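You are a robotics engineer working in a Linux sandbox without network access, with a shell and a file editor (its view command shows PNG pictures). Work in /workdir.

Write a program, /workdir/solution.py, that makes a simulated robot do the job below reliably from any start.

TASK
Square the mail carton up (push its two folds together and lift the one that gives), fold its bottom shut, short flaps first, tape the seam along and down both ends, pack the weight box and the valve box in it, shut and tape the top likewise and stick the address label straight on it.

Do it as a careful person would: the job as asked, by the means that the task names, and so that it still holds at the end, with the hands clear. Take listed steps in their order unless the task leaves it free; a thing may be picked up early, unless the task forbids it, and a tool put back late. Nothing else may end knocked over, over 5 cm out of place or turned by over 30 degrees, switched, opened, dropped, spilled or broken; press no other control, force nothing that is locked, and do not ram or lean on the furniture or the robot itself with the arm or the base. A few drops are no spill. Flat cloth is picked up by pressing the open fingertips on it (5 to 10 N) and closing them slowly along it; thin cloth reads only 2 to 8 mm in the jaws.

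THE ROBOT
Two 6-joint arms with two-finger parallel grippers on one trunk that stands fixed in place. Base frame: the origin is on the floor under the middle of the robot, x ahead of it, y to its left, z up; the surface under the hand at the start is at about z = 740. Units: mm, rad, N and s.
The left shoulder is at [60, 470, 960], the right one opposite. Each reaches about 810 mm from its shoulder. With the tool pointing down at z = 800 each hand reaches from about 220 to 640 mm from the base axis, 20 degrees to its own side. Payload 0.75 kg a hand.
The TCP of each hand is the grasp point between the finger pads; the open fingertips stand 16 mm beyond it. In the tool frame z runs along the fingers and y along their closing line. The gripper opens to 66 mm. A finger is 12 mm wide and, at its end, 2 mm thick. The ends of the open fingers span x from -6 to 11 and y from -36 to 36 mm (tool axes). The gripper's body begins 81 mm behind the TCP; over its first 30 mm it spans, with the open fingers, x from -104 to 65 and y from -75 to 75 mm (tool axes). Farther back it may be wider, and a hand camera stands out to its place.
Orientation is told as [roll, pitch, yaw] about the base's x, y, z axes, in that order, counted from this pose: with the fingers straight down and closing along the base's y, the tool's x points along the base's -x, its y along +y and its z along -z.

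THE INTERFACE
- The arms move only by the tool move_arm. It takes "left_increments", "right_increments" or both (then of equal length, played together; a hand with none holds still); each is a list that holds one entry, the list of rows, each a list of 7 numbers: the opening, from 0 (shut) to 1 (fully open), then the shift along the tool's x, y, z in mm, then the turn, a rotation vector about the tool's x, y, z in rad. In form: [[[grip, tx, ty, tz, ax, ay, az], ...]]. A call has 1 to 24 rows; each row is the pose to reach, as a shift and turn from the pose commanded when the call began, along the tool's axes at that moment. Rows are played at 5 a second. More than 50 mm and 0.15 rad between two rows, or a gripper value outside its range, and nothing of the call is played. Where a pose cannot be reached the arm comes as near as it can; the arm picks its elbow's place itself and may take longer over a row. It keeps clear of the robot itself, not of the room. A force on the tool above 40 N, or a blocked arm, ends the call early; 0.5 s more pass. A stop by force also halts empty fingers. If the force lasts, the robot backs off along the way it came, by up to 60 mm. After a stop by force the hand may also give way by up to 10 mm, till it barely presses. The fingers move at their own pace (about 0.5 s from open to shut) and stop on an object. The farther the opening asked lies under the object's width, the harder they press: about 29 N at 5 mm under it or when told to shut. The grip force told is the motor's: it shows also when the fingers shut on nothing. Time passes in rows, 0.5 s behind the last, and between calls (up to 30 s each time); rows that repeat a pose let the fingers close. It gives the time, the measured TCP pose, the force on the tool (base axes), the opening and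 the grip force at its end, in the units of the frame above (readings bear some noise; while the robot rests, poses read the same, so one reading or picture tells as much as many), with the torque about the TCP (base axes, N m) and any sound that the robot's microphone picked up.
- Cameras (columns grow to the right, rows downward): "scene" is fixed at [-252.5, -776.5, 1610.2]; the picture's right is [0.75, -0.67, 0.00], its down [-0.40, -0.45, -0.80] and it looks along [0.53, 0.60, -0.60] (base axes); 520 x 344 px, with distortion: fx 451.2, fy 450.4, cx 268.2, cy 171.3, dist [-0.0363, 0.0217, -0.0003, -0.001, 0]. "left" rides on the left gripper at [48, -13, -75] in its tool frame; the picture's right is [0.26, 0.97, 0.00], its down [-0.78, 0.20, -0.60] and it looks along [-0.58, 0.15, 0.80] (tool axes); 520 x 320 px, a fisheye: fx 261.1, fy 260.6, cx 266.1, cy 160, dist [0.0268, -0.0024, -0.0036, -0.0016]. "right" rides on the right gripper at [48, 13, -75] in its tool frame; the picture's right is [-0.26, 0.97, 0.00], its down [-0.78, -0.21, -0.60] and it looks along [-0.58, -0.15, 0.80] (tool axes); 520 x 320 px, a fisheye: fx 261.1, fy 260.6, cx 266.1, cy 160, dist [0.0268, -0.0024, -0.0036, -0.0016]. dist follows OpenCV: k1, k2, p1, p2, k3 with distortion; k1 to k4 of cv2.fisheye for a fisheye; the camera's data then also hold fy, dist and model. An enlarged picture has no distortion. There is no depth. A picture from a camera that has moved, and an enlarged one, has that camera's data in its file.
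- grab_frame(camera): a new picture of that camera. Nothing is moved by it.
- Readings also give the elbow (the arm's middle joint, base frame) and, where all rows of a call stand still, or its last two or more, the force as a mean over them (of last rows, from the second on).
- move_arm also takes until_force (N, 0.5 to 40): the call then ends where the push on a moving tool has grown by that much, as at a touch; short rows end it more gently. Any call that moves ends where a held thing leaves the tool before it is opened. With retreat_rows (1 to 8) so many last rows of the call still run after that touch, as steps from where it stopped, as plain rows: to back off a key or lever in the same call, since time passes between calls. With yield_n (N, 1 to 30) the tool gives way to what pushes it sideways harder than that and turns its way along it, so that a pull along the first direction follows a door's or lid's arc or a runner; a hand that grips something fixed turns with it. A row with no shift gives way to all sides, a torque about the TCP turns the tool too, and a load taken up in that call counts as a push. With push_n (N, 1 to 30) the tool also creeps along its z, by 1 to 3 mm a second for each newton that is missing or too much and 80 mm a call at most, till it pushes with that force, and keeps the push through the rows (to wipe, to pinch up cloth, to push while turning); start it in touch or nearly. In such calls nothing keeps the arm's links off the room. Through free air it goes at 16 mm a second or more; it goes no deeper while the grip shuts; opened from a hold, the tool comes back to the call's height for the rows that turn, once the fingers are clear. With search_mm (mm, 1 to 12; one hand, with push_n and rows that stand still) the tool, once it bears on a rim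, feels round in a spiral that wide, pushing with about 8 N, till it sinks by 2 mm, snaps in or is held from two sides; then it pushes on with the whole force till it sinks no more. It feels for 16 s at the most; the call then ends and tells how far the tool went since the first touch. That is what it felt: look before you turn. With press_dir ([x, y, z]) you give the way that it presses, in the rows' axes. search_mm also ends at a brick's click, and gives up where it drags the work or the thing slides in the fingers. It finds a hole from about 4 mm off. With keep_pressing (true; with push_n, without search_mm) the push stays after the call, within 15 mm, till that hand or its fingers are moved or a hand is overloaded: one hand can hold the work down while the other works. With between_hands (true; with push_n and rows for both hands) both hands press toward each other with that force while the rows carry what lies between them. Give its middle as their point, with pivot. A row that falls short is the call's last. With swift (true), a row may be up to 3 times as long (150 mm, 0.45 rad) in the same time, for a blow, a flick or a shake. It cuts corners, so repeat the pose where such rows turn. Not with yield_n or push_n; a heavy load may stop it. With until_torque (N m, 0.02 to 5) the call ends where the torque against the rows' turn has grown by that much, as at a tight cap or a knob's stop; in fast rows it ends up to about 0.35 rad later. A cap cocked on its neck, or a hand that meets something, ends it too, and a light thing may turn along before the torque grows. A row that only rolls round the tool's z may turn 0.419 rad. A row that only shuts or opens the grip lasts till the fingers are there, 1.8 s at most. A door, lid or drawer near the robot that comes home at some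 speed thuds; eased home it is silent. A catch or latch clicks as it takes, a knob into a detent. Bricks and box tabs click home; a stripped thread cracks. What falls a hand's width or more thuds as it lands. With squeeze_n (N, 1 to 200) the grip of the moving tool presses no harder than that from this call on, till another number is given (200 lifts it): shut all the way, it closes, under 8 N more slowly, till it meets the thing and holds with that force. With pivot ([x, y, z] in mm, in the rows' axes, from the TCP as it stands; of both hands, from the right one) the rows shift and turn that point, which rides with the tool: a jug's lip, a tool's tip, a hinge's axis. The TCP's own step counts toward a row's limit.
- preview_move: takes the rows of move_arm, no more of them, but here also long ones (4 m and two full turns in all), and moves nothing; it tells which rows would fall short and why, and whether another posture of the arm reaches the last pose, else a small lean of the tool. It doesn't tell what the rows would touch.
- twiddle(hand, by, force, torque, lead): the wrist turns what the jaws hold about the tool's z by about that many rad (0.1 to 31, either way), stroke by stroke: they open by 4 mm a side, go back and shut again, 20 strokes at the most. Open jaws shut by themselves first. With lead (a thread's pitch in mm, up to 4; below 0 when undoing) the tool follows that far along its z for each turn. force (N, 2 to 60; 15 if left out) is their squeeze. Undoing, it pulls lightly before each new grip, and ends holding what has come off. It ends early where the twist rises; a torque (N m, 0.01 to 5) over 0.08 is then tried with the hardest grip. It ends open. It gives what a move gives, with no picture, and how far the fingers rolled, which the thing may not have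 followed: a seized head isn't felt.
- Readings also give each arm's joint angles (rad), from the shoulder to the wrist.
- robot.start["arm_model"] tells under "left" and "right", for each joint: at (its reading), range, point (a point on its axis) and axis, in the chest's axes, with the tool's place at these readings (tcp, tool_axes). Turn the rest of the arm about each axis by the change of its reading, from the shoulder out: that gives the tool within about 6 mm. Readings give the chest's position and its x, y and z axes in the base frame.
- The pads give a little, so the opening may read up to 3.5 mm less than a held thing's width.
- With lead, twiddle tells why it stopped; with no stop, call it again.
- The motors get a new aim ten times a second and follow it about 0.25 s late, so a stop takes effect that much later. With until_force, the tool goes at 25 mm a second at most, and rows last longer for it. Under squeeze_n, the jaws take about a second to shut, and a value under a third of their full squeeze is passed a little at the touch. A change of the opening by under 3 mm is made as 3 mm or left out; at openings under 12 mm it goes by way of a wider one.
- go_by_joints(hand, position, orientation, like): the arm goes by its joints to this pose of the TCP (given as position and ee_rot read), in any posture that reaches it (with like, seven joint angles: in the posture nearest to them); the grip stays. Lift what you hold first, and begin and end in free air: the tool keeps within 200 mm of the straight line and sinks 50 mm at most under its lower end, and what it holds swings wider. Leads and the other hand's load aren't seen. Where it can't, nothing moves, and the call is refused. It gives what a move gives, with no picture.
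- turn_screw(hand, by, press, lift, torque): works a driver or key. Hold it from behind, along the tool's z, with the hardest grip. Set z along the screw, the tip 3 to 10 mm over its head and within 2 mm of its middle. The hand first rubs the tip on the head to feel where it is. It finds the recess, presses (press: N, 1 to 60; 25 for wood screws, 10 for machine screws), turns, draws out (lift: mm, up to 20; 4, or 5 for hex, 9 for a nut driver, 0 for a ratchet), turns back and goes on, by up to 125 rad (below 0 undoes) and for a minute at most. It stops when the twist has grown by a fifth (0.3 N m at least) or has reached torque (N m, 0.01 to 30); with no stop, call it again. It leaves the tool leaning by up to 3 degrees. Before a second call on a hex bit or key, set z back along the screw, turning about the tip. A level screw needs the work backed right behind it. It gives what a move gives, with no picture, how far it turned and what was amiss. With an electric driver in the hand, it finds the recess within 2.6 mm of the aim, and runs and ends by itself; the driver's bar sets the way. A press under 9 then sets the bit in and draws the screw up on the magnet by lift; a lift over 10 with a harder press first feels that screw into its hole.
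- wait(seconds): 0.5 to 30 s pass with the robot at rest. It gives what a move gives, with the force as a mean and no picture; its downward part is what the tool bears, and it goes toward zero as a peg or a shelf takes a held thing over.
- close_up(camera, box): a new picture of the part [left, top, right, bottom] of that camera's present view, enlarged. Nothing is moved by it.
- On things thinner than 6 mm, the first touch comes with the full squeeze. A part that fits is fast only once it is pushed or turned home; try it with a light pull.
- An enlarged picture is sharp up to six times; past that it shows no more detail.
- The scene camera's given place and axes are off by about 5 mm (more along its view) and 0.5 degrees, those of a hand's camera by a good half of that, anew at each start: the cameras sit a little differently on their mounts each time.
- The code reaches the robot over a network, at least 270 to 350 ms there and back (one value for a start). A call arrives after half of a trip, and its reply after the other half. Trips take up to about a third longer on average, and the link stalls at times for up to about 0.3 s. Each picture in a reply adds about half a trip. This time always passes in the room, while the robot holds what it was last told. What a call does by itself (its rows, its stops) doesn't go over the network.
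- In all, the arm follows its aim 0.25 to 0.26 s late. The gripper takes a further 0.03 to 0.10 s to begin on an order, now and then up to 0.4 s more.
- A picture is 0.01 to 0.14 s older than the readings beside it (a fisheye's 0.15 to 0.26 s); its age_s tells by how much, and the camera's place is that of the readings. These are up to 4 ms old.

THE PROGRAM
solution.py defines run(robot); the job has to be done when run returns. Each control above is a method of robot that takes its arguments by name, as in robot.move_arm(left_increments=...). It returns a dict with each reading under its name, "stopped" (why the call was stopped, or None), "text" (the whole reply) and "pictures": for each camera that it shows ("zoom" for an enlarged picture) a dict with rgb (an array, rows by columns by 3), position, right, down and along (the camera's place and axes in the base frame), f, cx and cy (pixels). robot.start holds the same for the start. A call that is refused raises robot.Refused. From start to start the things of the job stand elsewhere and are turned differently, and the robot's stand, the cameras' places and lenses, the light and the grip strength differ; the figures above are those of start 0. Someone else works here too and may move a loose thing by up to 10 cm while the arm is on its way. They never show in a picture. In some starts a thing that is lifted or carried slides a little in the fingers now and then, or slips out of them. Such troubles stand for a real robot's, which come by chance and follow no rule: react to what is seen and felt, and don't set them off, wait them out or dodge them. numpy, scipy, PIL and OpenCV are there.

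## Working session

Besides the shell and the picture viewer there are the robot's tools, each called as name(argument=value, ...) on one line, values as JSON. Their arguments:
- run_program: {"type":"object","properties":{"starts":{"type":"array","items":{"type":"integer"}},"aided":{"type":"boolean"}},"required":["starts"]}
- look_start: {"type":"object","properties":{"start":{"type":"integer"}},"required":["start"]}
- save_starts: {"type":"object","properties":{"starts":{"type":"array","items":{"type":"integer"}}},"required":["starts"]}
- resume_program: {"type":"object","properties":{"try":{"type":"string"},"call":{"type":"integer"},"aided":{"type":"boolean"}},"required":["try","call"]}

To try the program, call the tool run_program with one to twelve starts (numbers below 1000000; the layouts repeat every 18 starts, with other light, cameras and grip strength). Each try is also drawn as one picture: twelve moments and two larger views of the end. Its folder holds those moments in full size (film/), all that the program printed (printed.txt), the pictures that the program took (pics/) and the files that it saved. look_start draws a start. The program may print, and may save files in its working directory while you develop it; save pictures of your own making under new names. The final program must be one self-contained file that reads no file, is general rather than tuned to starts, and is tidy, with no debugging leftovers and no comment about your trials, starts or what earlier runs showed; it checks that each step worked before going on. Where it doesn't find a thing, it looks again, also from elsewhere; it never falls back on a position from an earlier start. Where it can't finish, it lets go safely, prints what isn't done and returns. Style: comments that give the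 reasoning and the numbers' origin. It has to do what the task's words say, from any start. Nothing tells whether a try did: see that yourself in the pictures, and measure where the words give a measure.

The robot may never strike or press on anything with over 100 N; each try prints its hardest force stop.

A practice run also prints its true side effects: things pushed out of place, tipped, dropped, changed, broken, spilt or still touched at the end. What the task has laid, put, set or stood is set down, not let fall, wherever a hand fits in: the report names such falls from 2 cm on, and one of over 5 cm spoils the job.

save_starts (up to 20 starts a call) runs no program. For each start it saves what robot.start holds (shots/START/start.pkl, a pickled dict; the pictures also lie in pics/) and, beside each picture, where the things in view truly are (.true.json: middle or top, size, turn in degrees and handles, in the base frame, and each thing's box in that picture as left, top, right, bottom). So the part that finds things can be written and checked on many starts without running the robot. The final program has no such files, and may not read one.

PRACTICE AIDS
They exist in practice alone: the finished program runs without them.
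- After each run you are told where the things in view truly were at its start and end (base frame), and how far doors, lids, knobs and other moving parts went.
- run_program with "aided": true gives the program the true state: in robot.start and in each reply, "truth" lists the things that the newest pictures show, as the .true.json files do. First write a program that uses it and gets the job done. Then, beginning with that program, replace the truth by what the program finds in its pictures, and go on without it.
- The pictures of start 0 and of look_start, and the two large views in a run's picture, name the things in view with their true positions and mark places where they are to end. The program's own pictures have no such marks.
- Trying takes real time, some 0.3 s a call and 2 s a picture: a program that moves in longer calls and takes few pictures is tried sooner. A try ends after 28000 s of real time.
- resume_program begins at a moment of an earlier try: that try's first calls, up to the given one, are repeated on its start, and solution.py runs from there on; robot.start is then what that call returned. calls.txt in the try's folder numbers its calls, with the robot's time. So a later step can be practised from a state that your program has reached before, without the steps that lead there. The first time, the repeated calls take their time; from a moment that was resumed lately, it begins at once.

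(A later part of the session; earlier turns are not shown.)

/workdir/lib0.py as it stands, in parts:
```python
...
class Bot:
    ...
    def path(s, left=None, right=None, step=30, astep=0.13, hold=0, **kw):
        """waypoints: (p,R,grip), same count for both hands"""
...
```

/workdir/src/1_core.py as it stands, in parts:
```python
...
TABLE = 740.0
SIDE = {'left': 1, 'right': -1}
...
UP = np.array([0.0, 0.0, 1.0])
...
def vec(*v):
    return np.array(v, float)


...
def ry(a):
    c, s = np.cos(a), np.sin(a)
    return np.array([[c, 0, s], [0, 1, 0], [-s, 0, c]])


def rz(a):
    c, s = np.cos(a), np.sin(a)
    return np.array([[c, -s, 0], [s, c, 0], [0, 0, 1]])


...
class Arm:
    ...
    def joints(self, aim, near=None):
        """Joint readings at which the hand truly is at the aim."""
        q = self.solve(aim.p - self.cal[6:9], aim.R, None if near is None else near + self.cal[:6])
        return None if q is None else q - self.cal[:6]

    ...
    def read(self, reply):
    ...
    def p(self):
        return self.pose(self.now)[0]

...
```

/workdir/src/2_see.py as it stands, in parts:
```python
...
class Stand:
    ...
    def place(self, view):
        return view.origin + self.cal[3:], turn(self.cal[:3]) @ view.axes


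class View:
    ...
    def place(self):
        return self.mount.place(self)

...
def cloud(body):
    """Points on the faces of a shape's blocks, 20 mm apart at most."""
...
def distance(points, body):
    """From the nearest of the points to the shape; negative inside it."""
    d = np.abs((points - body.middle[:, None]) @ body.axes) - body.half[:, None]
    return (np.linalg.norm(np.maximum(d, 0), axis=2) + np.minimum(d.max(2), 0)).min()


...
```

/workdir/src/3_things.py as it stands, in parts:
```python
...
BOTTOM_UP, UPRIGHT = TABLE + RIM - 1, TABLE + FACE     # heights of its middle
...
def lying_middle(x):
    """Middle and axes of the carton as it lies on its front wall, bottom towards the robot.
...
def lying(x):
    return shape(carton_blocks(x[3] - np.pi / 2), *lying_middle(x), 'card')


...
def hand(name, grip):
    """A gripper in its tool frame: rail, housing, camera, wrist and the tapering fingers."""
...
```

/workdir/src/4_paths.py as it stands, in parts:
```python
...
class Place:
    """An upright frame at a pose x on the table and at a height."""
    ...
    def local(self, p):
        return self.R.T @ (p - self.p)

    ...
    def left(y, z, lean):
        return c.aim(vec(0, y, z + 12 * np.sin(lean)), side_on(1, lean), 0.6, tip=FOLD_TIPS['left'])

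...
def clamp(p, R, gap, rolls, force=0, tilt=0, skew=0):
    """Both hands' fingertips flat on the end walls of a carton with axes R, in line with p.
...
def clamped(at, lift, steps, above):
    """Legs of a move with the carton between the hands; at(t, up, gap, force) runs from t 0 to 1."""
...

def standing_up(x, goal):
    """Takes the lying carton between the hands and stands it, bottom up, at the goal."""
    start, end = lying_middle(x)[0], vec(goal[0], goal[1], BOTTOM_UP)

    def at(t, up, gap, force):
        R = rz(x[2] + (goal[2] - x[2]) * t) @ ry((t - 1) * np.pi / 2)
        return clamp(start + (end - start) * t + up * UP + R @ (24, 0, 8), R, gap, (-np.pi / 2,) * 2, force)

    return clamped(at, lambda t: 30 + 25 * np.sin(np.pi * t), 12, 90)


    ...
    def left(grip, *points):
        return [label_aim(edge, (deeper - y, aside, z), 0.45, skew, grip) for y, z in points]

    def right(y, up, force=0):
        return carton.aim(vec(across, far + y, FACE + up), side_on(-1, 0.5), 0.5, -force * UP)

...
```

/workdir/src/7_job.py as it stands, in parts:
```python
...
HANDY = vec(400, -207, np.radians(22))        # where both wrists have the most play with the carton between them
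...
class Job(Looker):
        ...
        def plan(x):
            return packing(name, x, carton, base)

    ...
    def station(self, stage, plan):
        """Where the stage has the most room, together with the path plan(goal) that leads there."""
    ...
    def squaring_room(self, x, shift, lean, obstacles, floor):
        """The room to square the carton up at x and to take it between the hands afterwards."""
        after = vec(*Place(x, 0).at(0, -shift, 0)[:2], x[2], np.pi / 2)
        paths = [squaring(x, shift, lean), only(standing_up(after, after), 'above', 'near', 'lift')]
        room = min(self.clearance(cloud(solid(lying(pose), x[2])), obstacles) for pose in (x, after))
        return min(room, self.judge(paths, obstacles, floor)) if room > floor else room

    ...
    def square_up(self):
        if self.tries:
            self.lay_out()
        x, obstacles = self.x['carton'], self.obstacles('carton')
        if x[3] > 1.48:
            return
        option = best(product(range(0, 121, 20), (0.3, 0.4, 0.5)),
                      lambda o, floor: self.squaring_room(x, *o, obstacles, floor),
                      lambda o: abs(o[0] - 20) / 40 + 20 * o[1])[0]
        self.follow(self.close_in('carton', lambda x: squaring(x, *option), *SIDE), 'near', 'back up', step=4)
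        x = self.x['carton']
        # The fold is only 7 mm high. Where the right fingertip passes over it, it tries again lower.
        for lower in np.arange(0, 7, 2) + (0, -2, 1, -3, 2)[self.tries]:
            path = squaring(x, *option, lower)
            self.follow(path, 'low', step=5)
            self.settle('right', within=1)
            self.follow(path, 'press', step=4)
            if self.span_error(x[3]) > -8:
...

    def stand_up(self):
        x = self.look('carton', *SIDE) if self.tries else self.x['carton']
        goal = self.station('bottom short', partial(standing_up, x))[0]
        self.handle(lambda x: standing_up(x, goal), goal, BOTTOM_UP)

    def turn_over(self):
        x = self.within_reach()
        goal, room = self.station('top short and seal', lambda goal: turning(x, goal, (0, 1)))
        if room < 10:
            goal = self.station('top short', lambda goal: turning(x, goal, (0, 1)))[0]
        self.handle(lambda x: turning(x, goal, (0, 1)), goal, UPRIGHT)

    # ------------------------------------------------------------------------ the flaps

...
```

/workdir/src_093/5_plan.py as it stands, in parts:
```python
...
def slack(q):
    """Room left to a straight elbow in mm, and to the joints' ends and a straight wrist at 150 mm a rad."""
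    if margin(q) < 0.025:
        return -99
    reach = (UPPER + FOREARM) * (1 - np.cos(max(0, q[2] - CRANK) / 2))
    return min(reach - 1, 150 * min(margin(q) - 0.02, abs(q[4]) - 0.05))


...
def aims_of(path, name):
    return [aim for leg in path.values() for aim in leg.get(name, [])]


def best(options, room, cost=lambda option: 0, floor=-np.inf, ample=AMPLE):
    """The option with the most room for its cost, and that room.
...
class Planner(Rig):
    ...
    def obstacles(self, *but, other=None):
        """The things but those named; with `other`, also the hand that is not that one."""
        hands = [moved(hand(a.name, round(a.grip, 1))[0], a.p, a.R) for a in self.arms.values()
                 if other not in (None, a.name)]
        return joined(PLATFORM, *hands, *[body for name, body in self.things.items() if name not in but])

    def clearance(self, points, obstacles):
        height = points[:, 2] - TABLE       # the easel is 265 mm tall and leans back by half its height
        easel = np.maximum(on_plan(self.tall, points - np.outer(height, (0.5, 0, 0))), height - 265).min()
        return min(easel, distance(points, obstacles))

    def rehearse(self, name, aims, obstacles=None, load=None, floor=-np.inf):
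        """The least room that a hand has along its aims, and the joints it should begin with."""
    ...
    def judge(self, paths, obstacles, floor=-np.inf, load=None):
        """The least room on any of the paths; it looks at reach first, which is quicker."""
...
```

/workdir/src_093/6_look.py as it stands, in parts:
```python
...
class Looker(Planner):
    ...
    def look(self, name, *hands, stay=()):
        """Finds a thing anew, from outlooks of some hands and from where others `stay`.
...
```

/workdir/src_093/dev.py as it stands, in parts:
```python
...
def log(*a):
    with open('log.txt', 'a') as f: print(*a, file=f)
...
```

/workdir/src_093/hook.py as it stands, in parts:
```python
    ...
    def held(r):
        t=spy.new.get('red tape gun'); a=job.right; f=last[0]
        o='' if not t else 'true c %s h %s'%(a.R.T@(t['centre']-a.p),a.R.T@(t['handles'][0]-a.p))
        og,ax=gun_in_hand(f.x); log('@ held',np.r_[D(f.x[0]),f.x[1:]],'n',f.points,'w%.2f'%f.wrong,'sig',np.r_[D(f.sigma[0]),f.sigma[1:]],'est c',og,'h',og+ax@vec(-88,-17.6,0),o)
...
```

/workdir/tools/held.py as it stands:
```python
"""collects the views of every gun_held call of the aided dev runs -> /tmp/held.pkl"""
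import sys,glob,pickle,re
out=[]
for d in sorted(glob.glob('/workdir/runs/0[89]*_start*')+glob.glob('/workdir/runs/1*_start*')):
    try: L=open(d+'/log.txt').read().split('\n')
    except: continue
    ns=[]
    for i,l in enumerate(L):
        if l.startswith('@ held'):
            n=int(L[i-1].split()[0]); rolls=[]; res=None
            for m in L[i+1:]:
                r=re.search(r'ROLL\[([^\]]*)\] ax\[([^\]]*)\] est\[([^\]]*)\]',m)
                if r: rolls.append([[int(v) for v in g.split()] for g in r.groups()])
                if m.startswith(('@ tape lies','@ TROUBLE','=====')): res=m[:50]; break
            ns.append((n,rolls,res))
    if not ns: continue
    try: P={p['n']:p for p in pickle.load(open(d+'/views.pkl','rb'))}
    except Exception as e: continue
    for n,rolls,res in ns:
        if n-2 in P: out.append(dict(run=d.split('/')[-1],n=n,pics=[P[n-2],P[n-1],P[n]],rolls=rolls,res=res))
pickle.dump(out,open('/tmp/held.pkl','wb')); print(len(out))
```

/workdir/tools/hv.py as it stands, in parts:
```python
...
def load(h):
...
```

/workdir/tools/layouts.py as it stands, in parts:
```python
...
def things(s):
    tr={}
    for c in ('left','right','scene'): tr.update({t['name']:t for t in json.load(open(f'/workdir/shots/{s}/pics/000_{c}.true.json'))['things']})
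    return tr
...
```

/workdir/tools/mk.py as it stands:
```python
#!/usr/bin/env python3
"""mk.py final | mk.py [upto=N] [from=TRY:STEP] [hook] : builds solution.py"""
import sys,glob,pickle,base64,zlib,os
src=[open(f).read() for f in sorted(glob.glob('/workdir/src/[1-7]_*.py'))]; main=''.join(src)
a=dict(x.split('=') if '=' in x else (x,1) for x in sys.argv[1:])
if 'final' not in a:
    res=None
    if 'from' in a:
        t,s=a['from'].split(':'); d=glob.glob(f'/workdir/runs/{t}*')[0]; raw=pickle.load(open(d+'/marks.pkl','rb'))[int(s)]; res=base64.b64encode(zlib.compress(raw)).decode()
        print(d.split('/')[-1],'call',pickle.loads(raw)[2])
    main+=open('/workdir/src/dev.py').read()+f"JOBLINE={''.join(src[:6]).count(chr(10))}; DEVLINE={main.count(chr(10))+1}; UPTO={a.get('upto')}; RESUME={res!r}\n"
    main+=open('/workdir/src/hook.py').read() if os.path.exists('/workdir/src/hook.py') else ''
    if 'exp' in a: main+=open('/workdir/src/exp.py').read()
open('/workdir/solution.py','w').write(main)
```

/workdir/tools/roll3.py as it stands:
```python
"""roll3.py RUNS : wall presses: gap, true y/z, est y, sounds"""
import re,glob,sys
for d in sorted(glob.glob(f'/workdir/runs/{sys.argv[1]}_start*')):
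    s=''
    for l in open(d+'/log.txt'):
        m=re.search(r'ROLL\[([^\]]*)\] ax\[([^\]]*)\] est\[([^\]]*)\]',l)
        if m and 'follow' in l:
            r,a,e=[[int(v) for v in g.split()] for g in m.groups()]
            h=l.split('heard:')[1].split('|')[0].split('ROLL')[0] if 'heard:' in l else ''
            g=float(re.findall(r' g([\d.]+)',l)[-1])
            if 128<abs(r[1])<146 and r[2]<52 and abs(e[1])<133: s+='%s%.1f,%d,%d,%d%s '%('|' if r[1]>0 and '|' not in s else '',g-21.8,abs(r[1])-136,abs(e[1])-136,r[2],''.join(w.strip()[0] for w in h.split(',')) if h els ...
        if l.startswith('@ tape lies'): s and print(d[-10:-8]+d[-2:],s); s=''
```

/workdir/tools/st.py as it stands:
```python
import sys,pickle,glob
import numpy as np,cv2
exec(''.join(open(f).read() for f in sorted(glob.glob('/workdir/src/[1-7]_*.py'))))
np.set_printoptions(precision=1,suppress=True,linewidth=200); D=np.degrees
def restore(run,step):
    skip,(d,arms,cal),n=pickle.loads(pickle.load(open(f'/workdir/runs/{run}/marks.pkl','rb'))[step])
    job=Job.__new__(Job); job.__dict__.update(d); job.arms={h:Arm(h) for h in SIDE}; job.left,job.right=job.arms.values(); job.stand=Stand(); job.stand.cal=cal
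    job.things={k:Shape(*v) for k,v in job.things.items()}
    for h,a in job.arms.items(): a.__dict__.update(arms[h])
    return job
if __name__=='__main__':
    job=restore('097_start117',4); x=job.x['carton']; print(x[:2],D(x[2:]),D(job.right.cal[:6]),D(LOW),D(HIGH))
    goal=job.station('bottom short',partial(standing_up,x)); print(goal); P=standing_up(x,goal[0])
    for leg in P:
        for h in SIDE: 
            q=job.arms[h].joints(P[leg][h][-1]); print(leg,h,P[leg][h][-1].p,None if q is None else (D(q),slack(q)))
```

```bash
cd /workdir; cat > tools/st2.py <<'E'
import sys; sys.path.insert(0,'/workdir/tools')
from st import *
def su(x, goal, roll=0, skew=0):
    start, end = lying_middle(x)[0], vec(goal[0], goal[1], BOTTOM_UP)
    def at(t, up, gap, force):
        R = rz(x[2] + (goal[2] - x[2]) * t) @ ry((t - 1) * np.pi / 2)
        return clamp(start + (end - start) * t + up * UP + R @ (24, 0, 8), R, gap, (-np.pi / 2, roll-np.pi / 2), force,0,skew*(1-t))
    return clamped(at, lambda t: 30 + 25 * np.sin(np.pi * t), 12, 90)
jobs={}
for f in sorted(glob.glob('/workdir/runs/0[89]*/marks.pkl')):
    r=f.split('/')[-2]
    if r[:3]<'086': continue
    try: jobs[r.split('start')[1]]=(restore(r,4),restore(r,3).x['carton'])
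    except Exception as e: pass
print(len(jobs))
X=np.array([np.r_[j.x['carton'][:2],D(j.x['carton'][2]),D(j.x['carton'][2]-x0[2]),j.x['carton'][0]-x0[0]] for j,x0 in jobs.values()]); print(X.min(0),X.max(0),X.mean(0),X.std(0))
C=np.array([np.r_[D(j.left.cal[:6]),D(j.right.cal[:6])] for j,_ in jobs.values()]); print(C.std(0),np.abs(C).max(0))
j=jobs['117'][0]
for roll in (-.3,-.15,0,.15,.3):
    P=su(j.x['carton'],HANDY,roll); a=P['press']['right'][0]
    print(roll,j.judge([P],None),[min((a.p+hand(h,.9)[1]@a.R.T)[:,2].min()-TABLE for a in aims_of(P,h)) for h in SIDE])
rng=np.random.default_rng(0); res=[]
for s,(j,_) in jobs.items():
    for k in range(5):
        x=j.x['carton']+np.r_[rng.normal(0,15,2),rng.normal(0,.1),0]*(k>0)
        r={(roll,sk):j.judge([su(x,HANDY,roll,sk)],None) for roll,sk in ((0,0),(.2,0),(-.2,0))}
        res.append((r[0,0],max(r.values())))
        if max(r.values())<3 or k==0 and r[0,0]<8: P=su(x,HANDY); print(s,k,x[:2],D(x[2]).round(),np.array(list(r.values())),[round(j.rehearse(h,aims_of(P,h))[0]) for h in SIDE])
res=np.array(res); print((res<-6).mean(0)*100,(res<5).mean(0)*100)
E
python3 tools/st2.py
```

```text
54
[ 343.9 -290.2   -6.    -8.4  -11.7] [490.6 -31.2  25.3   0.5  25.2] [ 397.1 -150.1    6.6   -0.4    4.8] [37.  61.   8.8  1.3  6.8]
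[0.6 0.4 0.3 2.1 0.8 2.9 0.5 0.3 0.3 1.7 1.3 2.6] [1.9 0.9 0.9 5.  2.2 6.5 1.3 0.6 0.6 4.1 3.3 6.7]
-0.3 -99 [np.float64(50.43577747554548), np.float64(46.703470603208416)]
-0.15 -99 [np.float64(50.43577747554548), np.float64(47.844331729091664)]
0 -99 [np.float64(50.43577747554548), np.float64(50.43577747554548)]
0.15 17.259369773804668 [np.float64(50.43577747554548), np.float64(51.72972317340532)]
0.3 18.81815348031404 [np.float64(50.43577747554548), np.float64(54.38699597640323)]
44 2 [ 472.3 -234.9] 27.0 [-99 -99 -99] [20, -99]
57 0 [ 356.  -121.4] -0.0 [  5.3  20.  -99. ] [20, 5]
61 3 [ 429.1 -218.2] -18.0 [-99 -99 -99] [-99, 2]
68 0 [475.6 -78.9] 2.0 [-99 -99 -99] [-99, 14]
68 1 [455.5 -93.5] 2.0 [-99 -99 -99] [-99, 18]
68 2 [476.1 -90. ] -5.0 [-99 -99 -99] [-99, 20]
68 3 [496.9 -72.1] -0.0 [-99 -99 -99] [-99, 13]
68 4 [472.2 -86.8] -15.0 [-99 -99 -99] [-99, -99]
70 4 [ 468.1 -160.5] 31.0 [-99 -99 -99] [20, -99]
72 0 [356.4 -52.3] 4.0 [  4.2  20.  -99. ] [20, 4]
73 0 [ 356.5 -125.9] -1.0 [  5.3  20.  -99. ] [20, 5]
75 2 [ 376.4 -126. ] -17.0 [-99 -99 -99] [20, -99]
76 0 [490.6 -66.9] -0.0 [-99 -99 -99] [-99, 15]
76 1 [486.1 -35.3] -2.0 [-99 -99 -99] [-99, 19]
76 2 [473.5 -69.2] 6.0 [1.8 1.8 1.8] [2, 8]
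76 3 [476.5 -37.6] -5.0 [-99 -99 -99] [-99, 20]
76 4 [504.9 -58.7] -1.0 [-99 -99 -99] [-99, 13]
78 3 [ 374.5 -285.6] -12.0 [-99 -99 -99] [-99, -99]
79 0 [ 410.7 -110.6] -3.0 [  0.9   0.9 -99. ] [1, 8]
79 1 [ 406.2 -115.8] -17.0 [-99 -99 -99] [-99, -99]
79 3 [413.1 -89.6] -5.0 [-99.    2.2 -99. ] [2, -99]
79 4 [ 406.9 -169.1] -0.0 [-99 -99 -99] [-99, 20]
80 0 [ 458.1 -223.4] 25.0 [7.6 7.6 7.6] [20, 8]
80 2 [ 447.4 -228.6] 33.0 [-99 -99 -99] [20, -99]
80 4 [ 461.3 -233.6] 31.0 [-99 -99 -99] [20, -99]
82 2 [ 410.5 -239.7] -12.0 [-99 -99 -99] [-99, 20]
88 2 [ 437.3 -148. ] 34.0 [-99 -99 -99] [20, -99]
115 2 [ 406.1 -204. ] -16.0 [-99.    1.7 -99. ] [2, -99]
116 0 [ 458.6 -223.4] 25.0 [6.5 6.5 6.5] [20, 6]
116 1 [ 431.4 -197.3] 33.0 [1.8 1.8 1.8] [20, 2]
116 2 [ 467.2 -187.7] 26.0 [-99 -99 -99] [20, -99]
116 3 [ 470.9 -234.5] 32.0 [-99 -99 -99] [20, -99]
116 4 [ 461.1 -230.2] 37.0 [-99 -99 -99] [20, -99]
117 0 [ 343.9 -230.7] -2.0 [-99.   18.8 -99. ] [20, -99]
[15.9  8.5] [20.  10.7]
```

```bash
cd /workdir; cat > tools/st3.py <<'E'
import sys,re; sys.path.insert(0,'/workdir/tools')
from st import *
o=[]
for f in sorted(glob.glob('/workdir/runs/0[89]*/marks.pkl')):
    r=f.split('/')[-2]
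    if r[:3]<'088': continue
    try: j=restore(r,3); j4=restore(r,4)
    except Exception as e: continue
    x=j.x['carton']; obs=j.obstacles('carton')
    opt,room=best(product(range(0,121,20),(0.3,0.4,0.5)),lambda o,floor:j.squaring_room(x,*o,obs,floor),lambda o:abs(o[0]-20)/40+20*o[1])
    after=vec(*Place(x,0).at(0,-opt[0],0)[:2],x[2],2.35)
    o.append((j.clearance(cloud(lying(after)),obs),r,opt,round(room),Place(after,0).local(np.r_[j4.x['carton'][:2],0])[:2],round(D(j4.x['carton'][2]-x[2]),1),{k:round(distance(cloud(lying(after)),b)) for k,b in j.things.items() if k!='carton'}))
for k in sorted(o,key=lambda k:k[0])[:16]: print(round(k[0]),*k[1:])
E
python3 tools/st3.py; cat tools/dry2.py | head -70; awk '/^def solid/,/^def box\(/' src/3_things.py;  awk '/^def feeder/,/^# The tape gun/' src/3_things.py
```

```text
-7 089_start75 (20, 0.3) 20 [ 2.7 -9. ] -0.1 {'label': -7, 'tape gun': 251, 'valve box': 296, 'weight box': 134}
-7 094_start86 (20, 0.3) 20 [  1.9 -12.6] -0.7 {'label': -7, 'tape gun': 208, 'valve box': 244, 'weight box': 124}
-7 097_start111 (20, 0.3) 20 [ 1.3 -9.7] 0.0 {'label': -7, 'tape gun': 250, 'valve box': 296, 'weight box': 134}
-7 097_start114 (20, 0.4) 7 [  3.9 -10.7] -3.1 {'label': -7, 'tape gun': 236, 'valve box': 324, 'weight box': 188}
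-7 097_start118 (20, 0.3) 20 [  1.1 -12.9] -1.8 {'label': -7, 'valve box': 209, 'weight box': 145, 'tape gun': 249}
-7 088_start73 (20, 0.3) 20 [  1.3 -14.1] -0.4 {'label': -7, 'tape gun': 252, 'valve box': 223, 'weight box': 131}
-6 097_start109 (20, 0.3) 20 [  1.  -12.7] 0.1 {'label': -6, 'tape gun': 250, 'valve box': 227, 'weight box': 134}
-4 089_start74 (20, 0.3) 20 [ 0.7 -9.6] 0.1 {'label': -4, 'tape gun': 253, 'valve box': 295, 'weight box': 133}
-4 088_start71 (20, 0.3) 4 [-0.2 -9.6] -0.5 {'label': 41, 'tape gun': 199, 'valve box': 278, 'weight box': 119}
-3 089_start76 (20, 0.3) 20 [-1.6 -7.8] 0.4 {'label': -3, 'tape gun': 247, 'valve box': 301, 'weight box': 138}
-3 088_start40 (20, 0.3) 20 [  0.2 -12.6] 0.1 {'label': -3, 'tape gun': 247, 'valve box': 303, 'weight box': 139}
-3 090_start76 (20, 0.3) 20 [-1.7 -5.3] 0.7 {'label': -3, 'tape gun': 248, 'valve box': 301, 'weight box': 138}
-2 090_start74 (20, 0.3) 20 [ 0.7 -9.9] -0.3 {'label': -2, 'tape gun': 254, 'valve box': 293, 'weight box': 131}
-2 097_start112 (20, 0.3) 20 [-3.1 -4. ] -0.1 {'label': -2, 'tape gun': 247, 'valve box': 303, 'weight box': 139}
0 090_start68 (20, 0.3) 20 [-1.7 -7.4] 0.3 {'label': 0, 'tape gun': 191, 'valve box': 259, 'weight box': 137}
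0 097_start117 (20, 0.3) 19 [-15.   -7.2] -8.4 {'label': 0, 'tape gun': 276, 'weight box': 311, 'valve box': 190}
"""dry2.py layouts... : kinematic dry run with perfect vision"""
from fake import *
import traceback
class KRob:
    Refused=KeyError
    def __init__(s): s.start=Rob0().start
class Dry(Job):
    n=0; rows=0
    def play(s,tracks,**o):
        s.n+=1+len(next(iter(tracks.values())))//24; s.rows+=len(next(iter(tracks.values())))
        for k,pts in enumerate(zip(*tracks.values())):
            for h,(q,g,f) in zip(tracks,pts):
                a=s.arms[h]; a.q=a.now=q; a.grip=g; a.push=f
            if k%2 and k<len(tracks[h])-1: continue
            H={h:moved(hand(h,round(a.grip,1))[0],a.p,a.R) for h,a in s.arms.items()}
            for h in tracks:
                a=s.arms[h]; o='left' if h=='right' else 'right'; P=hand(h,round(a.grip,1))[1]
                if h in s.loads and s.where[0] in 'ta': P=np.vstack([P,s.loads[h].points])
                P=a.p+P@a.R.T; pts_=s.arms[o].chain(s.arms[o].q)[3]; F=np.linspace(pts_[2],pts_[3],8)
                d={'hand':distance(P,H[o]),'fore':np.linalg.norm(P[:,None]-F,axis=2).min()-35,'plat':distance(P,PLATFORM),'slack':slack(a.q),'easel':s.clearance(P,PLATFORM) }
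                if d['easel']==d['plat']: del d['easel']
                if s.where=='travel': del d['slack']
                for n_,b in s.things.items():
                    if s.where=='travel' or n_!='carton' and not (n_ in BOXES and n_==s.cur) and not (n_=='tape gun' and 'gun' in s.where) and not (n_=='label' and 'label' in s.where): d[n_+('T' if s.where=='travel' else '')]=distance(P,b)
                for n_,v in d.items():
                    key=h[0]+':'+n_
                    if v<s.worst.get(key,(6,))[0]: s.worst[key]=(v,s.where)
    def move(s,*a,**k):
        s.where=[f.name for f in traceback.extract_stack() if f.filename=='src' and f.name not in('follow','fold')][-1]; return Job.move(s,*a,**k)
    def swing(s,*a): s.where='travel'; return Job.swing(s,*a)
    def wait(s,t): s.rows+=5*t
    def view(s,c): s.rows+=5
    def close_up(s,*a): s.rows+=5
    def holds(s,*a): pass
    def holds_gun(s): pass
    def gun_held(s): return GUN_HELD
    def tape_lies(s):
        c=Place(s.x['carton'],s.height)
        for h,k in SIDE.items():
            s.outlook(h,c.at(0,k*END,FACE),240,s.x['carton'][2]-k*np.pi/2); s.note.append('eye%s'%c.local(s.arms[h].point(s.first[h].origin)).astype(int))
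        return True
    def label_in_hand(s): s.outlook('right',s.left.point(),260); return s.skew,0,0
    def lies_inside(s,name): s.outlook('right',Place(s.x['carton'],TABLE+60).p,300); return True
    def check_label(s): s.look('carton',*SIDE)
    def take_box(s,name,*a): s.cur=name; return Job.take_box(s,name,*a)
    def look(s,name,*hands,stay=()):
        x=s.x[name]; points=corners(s.model(name)(x)).reshape(-1,3); point,radius=(points.min(0)+points.max(0))/2,np.ptp(points,axis=0).max()/2
        for h in hands: s.outlook(h,point,200+radius)
        s.rows+=5*(len(hands+stay)+1); return x
    def glance(s,name,*hands): s.rows+=5*(len(hands)+1); return s.x[name]
    def flip(s,name,q): a=s.arms[name]; a.q=a.now=q
    def handle(s,plan,goal,h): s.note.append('%s>%d,%d,%d'%({UPRIGHT:'U',BOTTOM_UP:'B'}[h],*goal[:2],D(goal[2])+.5)); return Job.handle(s,plan,goal,h)
    def lay_gun(s,x): s.note.append('gun%s'%(x-s.home)[:2].astype(int)); return Job.lay_gun(s,x)
    def carry(s,name,plan,goal,room): k=plan.keywords; (room<11 or k['grasp'][0] or k['grasp'][3] or s.height) and s.note.append(name[0]+'%s g%s b%d u%d r%d'%((goal*(1,1,57.3)).astype(int),','.join('%.2g'%v for v in k['grasp']),k['back'],k['up'],room)); Job.carry(s,name,plan,goal,room)
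_check=check
def check(ok,what):
    if not any(w in what for w in ('did not give','should be','did not take','slipped off','has caught')): _check(ok,what)
import off; off.check=check
_sq=squaring
def squaring(x,sh,le,h=0): off.OPT=(sh,le); return _sq(x,sh,le,h)
off.squaring=squaring
upto=int(sys.argv[1])
for L in map(int,sys.argv[2:]):
    J=layout(L,Dry); J.robot=KRob(); J.cur=None; J.home=J.x['tape gun']; t0=time.time()
    for h,a in J.arms.items(): a.q=a.now=REST[h]
    o=[]
    for i,(name,step) in list(enumerate(J.steps()))[1:upto]:
        J.worst={}; J.note=[]; t1=time.time()
        try: step(); err=''
        except Trouble as e: err=' TROUBLE %s @%s'%(e,[f.name for f in traceback.extract_tb(e.__traceback__)][1:-2])
def solid(body, yaw):
    """One block round the whole shape."""
    points = corners(body).reshape(-1, 3) @ rz(yaw)
    low, high = points.min(0), points.max(0)
    return shape([((low + high) / 2, EYE, (high - low) / 2)], ZERO, rz(yaw))


BOXES = {'weight box': ('blue', vec(120, 55, 36)), 'valve box': ('yellow', vec(110, 52, 40))}


def box(name, x, base=TABLE, less=0):
def feeder(x):
    """The feeder and the label's free end, which is rigid and must not be pressed on."""
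    return shape([((26, 0, -37.5), EYE, (59, 60, 37.5)), (ZERO, EYE, LABEL_HALF + 4 * UP)],
                 vec(x[0], x[1], LABEL_Z), rz(x[2]))


# The tape gun's frame: x towards its nose, z along the roller's axis, up as it lies.
```

```bash
cd /workdir; cat > tools/st4.py <<'E'
import sys,re; sys.path.insert(0,'/workdir/tools')
from st import *
seen=set()
for f in sorted(glob.glob('/workdir/runs/0[89]*/marks.pkl'))[::-1]:
    r=f.split('/')[-2]; L=int(r.split('start')[1])%18
    if r[:3]<'088' or L in seen: continue
    try: j=restore(r,3); j4=restore(r,4)
    except Exception as e: continue
    seen.add(L); x=j.x['carton']; obs=j.obstacles('carton')
    opt,room=best(product(range(0,121,20),(0.3,0.4,0.5)),lambda o,floor:j.squaring_room(x,*o,obs,floor),lambda o:abs(o[0]-20)/40+20*o[1])
    def over(s): return distance(cloud(j.things['label']),lying(vec(*Place(x,0).at(0,-s,0)[:2],x[2],2.35)))
    print(L,r,np.r_[x[:2],D(x[2])].round(),opt,round(room),'dyaw',round(D(j4.x['carton'][2]-x[2]),1),' '.join(f"{s}:{max(j.squaring_room(x,s,l,obs,-99) for l in (.3,.4)):.0f}/{min(over(s),j.clearance(cloud(lying(vec(*Place(x,0).at(0,-s,0)[:2],x[2],2.35))),obs)):.0f}" for s in (20,40,60,80,100)))
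E
python3 tools/st4.py | sort -n
```

```text
0 092_start72 [356. -52.   4.] (80, 0.3) 5 dyaw 0.0 20:-6/7 40:-2/3 60:4/1 80:5/7 100:5/16
1 097_start109 [358. -94.  -0.] (20, 0.3) 20 dyaw 0.1 20:20/-6 40:20/5 60:20/19 80:16/33 100:14/44
2 097_start110 [356. -91.   1.] (20, 0.3) 20 dyaw 0.1 20:20/1 40:20/2 60:20/17 80:20/31 100:20/41
3 097_start111 [357. -93.   1.] (20, 0.3) 20 dyaw 0.0 20:20/-7 40:20/4 60:20/18 80:16/32 100:13/42
4 097_start112 [457. -48.   2.] (20, 0.3) 20 dyaw -0.1 20:20/-2 40:20/6 60:20/20 80:20/34 100:20/49
5 097_start113 [378. -95.  15.] (20, 0.3) 20 dyaw -0.1 20:20/17 40:20/21 60:20/26 80:20/31 100:20/36
6 097_start114 [ 407. -204.    9.] (20, 0.4) 7 dyaw -3.1 20:7/-7 40:7/-0 60:7/13 80:3/27 100:-99/41
7 097_start115 [ 392. -125.   -5.] (80, 0.3) 19 dyaw -0.2 20:-3/37 40:-0/51 60:16/64 80:19/62 100:18/60
8 097_start116 [ 445. -199.   25.] (20, 0.4) 10 dyaw 0.5 20:10/42 40:4/39 60:-99/39 80:-99/41 100:-99/48
9 097_start117 [ 356. -202.    7.] (20, 0.3) 19 dyaw -8.4 20:19/-0 40:19/0 60:20/-2 80:20/12 100:9/26
10 097_start118 [ 379. -157.   13.] (20, 0.3) 20 dyaw -1.8 20:20/-7 40:20/-2 60:20/12 80:20/27 100:20/41
11 097_start119 [ 375. -140.   16.] (20, 0.3) 18 dyaw -0.3 20:18/12 40:18/17 60:18/22 80:18/27 100:18/32
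12 097_start102 [ 430. -111.   -5.] (20, 0.3) 18 dyaw -0.1 20:18/58 40:18/72 60:18/89 80:18/100 100:14/98
13 090_start85 [402. -64.  10.] (100, 0.3) 8 dyaw -0.5 20:-9/36 40:-0/51 60:4/60 80:4/63 100:8/66
14 094_start86 [388. -47.   3.] (20, 0.3) 20 dyaw -0.7 20:20/-7 40:20/0 60:20/10 80:20/24 100:20/39
15 094_start87 [407.  -5.   1.] (20, 0.3) 20 dyaw 0.3 20:20/-0 40:20/11 60:20/25 80:20/40 100:20/54
16 089_start88 [ 428. -139.   24.] (0, 0.3) 13 dyaw 0.0 20:12/43 40:12/49 60:12/56 80:9/64 100:3/71
17 094_start89 [ 352. -160.   10.] (20, 0.3) 14 dyaw -0.3 20:14/8 40:14/11 60:14/14 80:14/17 100:14/20
```

```bash
cd /workdir; python3 - <<'E'
def sub(f,a,b):
    s=open(f).read(); assert s.count(a)==1,(a,s.count(a)); open(f,'w').write(s.replace(a,b))
sub('src/7_job.py',"""        option = best(product(range(0, 121, 20), (0.3, 0.4, 0.5)),
                      lambda o, floor: self.squaring_room(x, *o, obstacles, floor),
                      lambda o: abs(o[0] - 20) / 40 + 20 * o[1])[0]
""","""
        def room(option, floor):      # overbent to 135 degrees, it leans far out towards the feeder
            bent = lying(np.r_[Place(x, 0).at(0, -option[0], 0)[:2], x[2], np.radians(135)])
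            return min(self.squaring_room(x, *option, obstacles, floor), self.clearance(cloud(bent), obstacles) + 8)

        option = best(product(range(0, 121, 20), (0.3, 0.4, 0.5)), room, lambda o: abs(o[0] - 20) / 40 + 20 * o[1])[0]
""")
sub('src/7_job.py',"""    def stand_up(self):
        x = self.look('carton', *SIDE) if self.tries else self.x['carton']
        goal = self.station('bottom short', partial(standing_up, x))[0]
        self.handle(lambda x: standing_up(x, goal), goal, BOTTOM_UP)
""","""    def stand_up(self):
        x = self.look('carton', *SIDE) if self.tries else self.x['carton']

        @lru_cache
        def goal(grasp):
            return self.station('bottom short', lambda goal: standing_up(x, goal, *grasp))[0]

        def room(grasp, floor):
            return self.judge([standing_up(x, goal(grasp), *grasp)], None, floor)

        grasp = best(product((0, 0.2), (0, -0.1, 0.1)), room, lambda g: 5 * g[0] + 50 * abs(g[1]), ample=7)[0]
        self.handle(lambda x: standing_up(x, goal(grasp), *grasp), goal(grasp), BOTTOM_UP)
""")
sub('src/4_paths.py','''def standing_up(x, goal):
    """Takes the lying carton between the hands and stands it, bottom up, at the goal."""
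    start, end = lying_middle(x)[0], vec(goal[0], goal[1], BOTTOM_UP)

    def at(t, up, gap, force):
        R = rz(x[2] + (goal[2] - x[2]) * t) @ ry((t - 1) * np.pi / 2)
        return clamp(start + (end - start) * t + up * UP + R @ (24, 0, 8), R, gap, (-np.pi / 2,) * 2, force)
''','''def standing_up(x, goal, roll=0, twist=0):
    """Takes the lying carton between the hands and stands it, bottom up, at the goal.

    To keep the wrists within their range, the right hand may be rolled on its wall, and both may
    stand off square by a `twist` that is small enough for the squeeze to take out.
    """
    start, end = lying_middle(x)[0], vec(goal[0], goal[1], BOTTOM_UP)

    def at(t, up, gap, force):
        R = rz((x[2] + twist) * (1 - t) + goal[2] * t) @ ry((t - 1) * np.pi / 2)
        return clamp(start + (end - start) * t + up * UP + R @ (24, 0, 8), R, gap, vec(0, roll) - np.pi / 2, force)
''')
E
cat > tools/st5.py <<'E'
import sys,time; sys.path.insert(0,'/workdir/tools')
from st import *
jobs={}
for f in sorted(glob.glob('/workdir/runs/0[89]*/marks.pkl')):
    r=f.split('/')[-2]
    if r[:3]<'089': continue
    try: jobs[r.split('start')[1]]=restore(r,4)
    except Exception as e: pass
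rng=np.random.default_rng(int(sys.argv[1])); res=[]; T=time.time()
for s,j in list(jobs.items())[int(sys.argv[1])::2]:
    x0=j.x['carton']; o=[]
    for k in range(4):
        j.place('carton',x0+np.r_[rng.normal(0,12,2),rng.normal(0,.07),0]*(k>0)); x=j.x['carton']; t0=time.time()
        def handle(plan,goal,h):
            g=plan.__closure__; gr=[c.cell_contents for c in g if isinstance(c.cell_contents,tuple)][0]
            o.append(f"{D(x[2]):.0f}d{'' if gr==(0,0) else gr}:{j.judge([plan(x)],None):.0f}({time.time()-t0:.0f}s)")
        j.handle=handle; j.tries=0; j.stand_up()
    print(s,x0[:2].round(),*o,flush=True)
    if time.time()-T>450: break
E
python3 tools/st5.py 0 > /tmp/a.txt & python3 tools/st5.py 1 > /tmp/b.txt; wait; cat /tmp/a.txt /tmp/b.txt
```

```text
103 [ 426. -193.] 11d:20(1s) 13d:20(1s) 8d:20(1s) 11d:20(1s)
75 [ 360. -121.] 0d:9(1s) -1d(0.2, 0):20(6s) -0d:10(1s) 2d:20(1s)
77 [ 386. -125.] 15d:20(1s) 16d:20(9s) 14d:20(9s) 16d:20(1s)
79 [ 411. -111.] -3d(0, 0.1):8(46s) 3d(0, 0.1):6(64s) -2d(0, 0.1):8(49s) 5d:12(11s)
81 [ 370. -290.] 6d:20(13s) 9d:20(17s) 8d:20(17s) 4d:18(9s)
85 [ 422. -173.] 10d:20(1s) 9d:20(1s) 12d:20(1s) 13d:20(1s)
68 [476. -79.] 2d(0, 0.1):5(87s) 6d:3(24s) 3d:2(34s) -2d(0, 0.1):2(94s)
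74 [ 362. -122.] 1d:11(1s) 3d:9(17s) 2d:12(6s) 3d:19(1s)
76 [491. -67.] -0d:-99(58s) -1d:-99(50s) -0d(0, 0.1):1(61s) 4d:-99(94s)
78 [ 363. -266.] -1d:17(1s) -0d:16(2s) -3d:15(1s) 2d:20(1s)
80 [ 458. -223.] 25d:8(1s) 22d:13(1s) 24d:8(1s) 23d:13(1s)
82 [ 382. -268.] -2d:19(1s) -4d:20(1s) 1d:18(1s) -4d:12(1s)
88 [ 432. -143.] 24d:20(1s) 22d:20(1s) 17d:20(1s) 23d:20(1s)
72 [356. -52.] 4d(0.2, 0):20(27s) -2d(0.2, 0):18(29s) 7d:14(15s) -1d(0.2, 0):18(29s)
84 [ 431. -135.] -5d:20(1s) -3d:20(1s) -6d:20(1s) -14d(0.2, 0):20(2s)
87 [406. -31.] 1d:20(1s) 4d:20(1s) 6d:20(1s) -5d:13(1s)
95 [ 387. -120.] 15d:20(1s) 18d:20(1s) 12d:20(1s) 18d:20(1s)
109 [ 359. -127.] 0d:11(1s) -4d(0.2, 0):20(1s) -3d(0.2, 0):20(14s) 2d:14(11s)
111 [ 359. -122.] 1d:10(1s) -3d(0.2, 0):20(5s) -4d(0.2, 0):20(1s) 0d:17(1s)
```

```bash
cd /workdir; grep -H "TROUBLE" runs/0[89]*_start{76,68,79,40,58,94,112,86}/log.txt 2>/dev/null | grep -E "stand_up|square" | cut -c1-200; cat > tools/st6.py <<'E'
import sys,time; sys.path.insert(0,'/workdir/tools')
from st import *
for r in ['089_start76','090_start76','091_start76','092_start76','097_start112','088_start68','090_start68','091_start68','094_start86','092_start79','097_start115']:
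    try: j=restore(r,4); j3=restore(r,3)
    except Exception as e: print(r,'-'); continue
    x=j.x['carton']; g,room=j.station('bottom short',partial(standing_up,x)); P=standing_up(x,g)
    print(r,j3.x['carton'][:2],x[:2],D(x[2]).round(1),'goal',g[:2],D(g[2]).round(),round(room),[round(j.rehearse(h,aims_of(P,h))[0]) for h in SIDE])
    if r in('092_start76','097_start112'):
        q=None
        for leg in P:
            for a in P[leg]['left'][::3]: q=j.left.joints(a,q); print('  ',leg,a.p.round(),None if q is None else (D(q).round(),round(slack(q))))
E
python3 tools/st6.py
```

```text
089_start76 [455.4 -47.7] [454.3 -75.5] 1.5 goal [ 400. -186.] 25.0 20 [20, 20]
090_start76 [455.7 -47.2] [454.6 -72.6] 2.0 goal [ 400. -186.] 25.0 20 [20, 20]
091_start76 [490.5 -67.1] [490.5 -67.1] -0.2 goal [ 400. -193.] 28.0 11 [-99, 15]
092_start76 [490.6 -66.9] [490.6 -66.9] -0.2 goal [ 400. -193.] 28.0 11 [-99, 15]
   above [483.  14. 860.] (array([-31.,  57.,  78.,  67., -68., -39.]), 32)
   near [483.   2. 770.] (array([-32.,  72.,  67.,  65., -69., -35.]), -99)
   press [483. -12. 770.] (array([-34.,  73.,  64.,  65., -68., -36.]), -99)
   lift [483. -12. 800.] (array([-34.,  68.,  68.,  65., -67., -37.]), 3)
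   turn [473. -16. 819.] (array([-35.,  63.,  75.,  61., -66., -42.]), 15)
   turn [443. -27. 866.] (array([-40.,  52.,  89.,  48., -61., -56.]), 45)
   turn [412. -38. 897.] (array([-47.,  44.,  99.,  33., -56., -70.]), 66)
   turn [379. -50. 911.] (array([-54.,  39., 105.,  16., -54., -82.]), 78)
   down [356. -59. 884.] (array([-60.,  43., 106.,   3., -57., -89.]), 69)
   off [356. -59. 884.] (array([-60.,  43., 106.,   3., -57., -89.]), 69)
097_start112 [456.9 -48.2] [454.4 -72.2] 1.5 goal [ 400. -179.] 25.0 20 [20, 20]
   above [442.  87. 942.] (array([-26.,  35., 104.,  69., -72., -35.]), 84)
   near [443.  75. 852.] (array([-28.,  50.,  99.,  65., -75., -26.]), 51)
   press [443.  61. 852.] (array([-29.,  50.,  97.,  64., -74., -27.]), 49)
   lift [443.  61. 882.] (array([-29.,  46.,  99.,  65., -72., -30.]), 61)
   turn [437.  52. 894.] (array([-31.,  43., 101.,  61., -70., -36.]), 67)
   turn [419.  26. 921.] (array([-37.,  37., 106.,  50., -64., -55.]), 83)
   turn [400.   1. 931.] (array([-44.,  35., 109.,  37., -59., -71.]), 90)
   turn [379. -24. 924.] (array([-51.,  35., 110.,  21., -56., -85.]), 88)
   down [363. -42. 884.] (array([-57.,  42., 108.,  10., -59., -92.]), 71)
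   off [363. -42. 884.] (array([-57.,  42., 108.,  10., -59., -92.]), 71)
088_start68 [382.5 -66. ] [382.1 -92.8] 2.6 goal [ 400. -186.] 25.0 20 [20, 20]
090_start68 [383.  -65.3] [382.5 -92.8] 2.7 goal [ 400. -186.] 25.0 20 [20, 20]
091_start68 [475.6 -78.9] [475.6 -78.9] 1.9 goal [ 400. -207.] 28.0 0 [-99, 14]
094_start86 [388.3 -46.6] [391.7 -79. ] 2.1 goal [ 400. -186.] 25.0 20 [20, 20]
092_start79 [ 410.7 -110.6] [ 410.7 -110.6] -3.0 goal [ 410. -193.] 25.0 7 [1, 8]
097_start115 [ 391.6 -124.5] [ 387.8 -211.6] -5.4 goal [ 400. -186.] 25.0 20 [20, 18]
```

```bash
cd /workdir; python3 tools/held.py; python3 - <<'E'
import pickle,numpy as np
H=pickle.load(open('/tmp/held.pkl','rb'))
A=[]
for h in H:
    if h['run'][:3]<'089' or h['run'][:3]=='096': continue
    R=np.array([r[0] for r in h['rolls'] if abs(r[0][1])<145 and r[0][2]<69])
    if not len(R): continue
    A.append((R[:,0].min(),R[:,0].max()))
    if h['run'][:3]=='097' or 'True' not in h['res']: print(h['run'],R[:,0].min(),R[:,0].max(),h['res'][:40], R[:,0].tolist() if 'True' not in h['res'] else '')
A=np.array(A); print(len(A),A.mean(0),A.std(0))
E
python3 tools/roll3.py 097 | head -8
```

```text
255
089_start103 -14 -2 @ tape lies False [-2, -6, -9, -10, -9, -10, -14, -7, -5]
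089_start103 -6 6 @ tape lies False [6, 0, 0, -5, -4, -5, -6, 1, 1]
089_start103 -17 -9 @ tape lies False [-9, -14, -14, -17, -13, -16, -17, -17, -16, -12, -11]
089_start103 -1 9 @ tape lies False [9, 2, 3, 3, 4, 0, -1, -1, 0, 6, 7]
089_start74 -8 7 @ tape lies False [7, 1, -2, -4, -4, -6, -7, -8, -7, -8, -5]
090_start78 -5 3 @ TROUBLE an arm was stopped on its way  [3, -2, -3, -5, -2, -3, -2, 0, -2, 3, 1]
094_start95 6 18 @ tape lies False [7, 8, 8, 6, 8, 7, 10, 9, 11, 18, 17]
094_start95 9 29 @ tape lies False [11, 9, 9, 10, 18, 21, 16, 24, 29]
097_start102 0 12 @ tape lies True 
097_start102 -3 3 @ tape lies True 
097_start109 2 11 @ tape lies True 
097_start109 -7 8 @ tape lies True 
097_start110 -3 4 @ tape lies True 
097_start110 -10 1 @ tape lies False [-2, -5, -5, -6, -4, -1, -10, -2, 1]
097_start110 2 5 @ tape lies True 
097_start111 -2 4 @ tape lies True 
097_start111 -10 2 @ tape lies True 
097_start112 -2 8 @ tape lies True 
097_start112 -7 8 @ tape lies True 
097_start113 4 8 @ tape lies True 
097_start113 -3 6 @ tape lies True 
097_start114 2 8 @ tape lies True 
097_start114 0 5 @ tape lies True 
097_start115 -4 4 @ tape lies True 
097_start116 1 15 @ tape lies True 
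097_start116 -2 7 @ tape lies True 
097_start118 -6 4 @ tape lies True 
097_start118 -10 0 @ tape lies True 
097_start119 -2 5 @ tape lies True 
097_start119 -5 7 @ tape lies True 
73 [-4.47945205  5.47945205] [4.81467389 5.02353254]
7_02 1.2,-1,-13,29rr |1.2,0,-8,33r 
7_02 1.2,0,-13,31rsrsr |1.2,1,-10,29r 
7_09 1.4,1,-13,31rr |1.1,1,-12,29r 
7_09 1.4,0,-13,32rsrsr |1.1,1,-13,32r 
7_10 1.2,0,-15,34rr |0.2,0,-9,40r 
7_10 0.6,-1,-14,37rr |0.7,0,-11,43r 
7_10 1.0,-1,-14,38rr |1.0,1,-13,42r 
7_11 1.3,0,-12,32rr |1.1,1,-13,39r 
```

```bash
cd /workdir; cat > src/exp.py <<'E'
def EXP(job,spy):
    g=[(0.2,0),(0,0.1),(0.2,-0.1)][int(abs(spy.start['left_position'][0])*10)%3]
    su=job.stand_up
    def stand_up():
        x=job.x['carton']
        if job.tries: return su()
        goal=job.station('bottom short',lambda goal:standing_up(x,goal,*g))[0]; r=job.judge([standing_up(x,goal,*g)],None); log('@ forced',g,r)
        if r<3: return su()
        job.handle(lambda x:standing_up(x,goal,*g),goal,BOTTOM_UP)
    job.stand_up=stand_up
E
python3 tools/mk.py exp; python3 -m py_compile solution.py && echo ok
```

```text
ok
```

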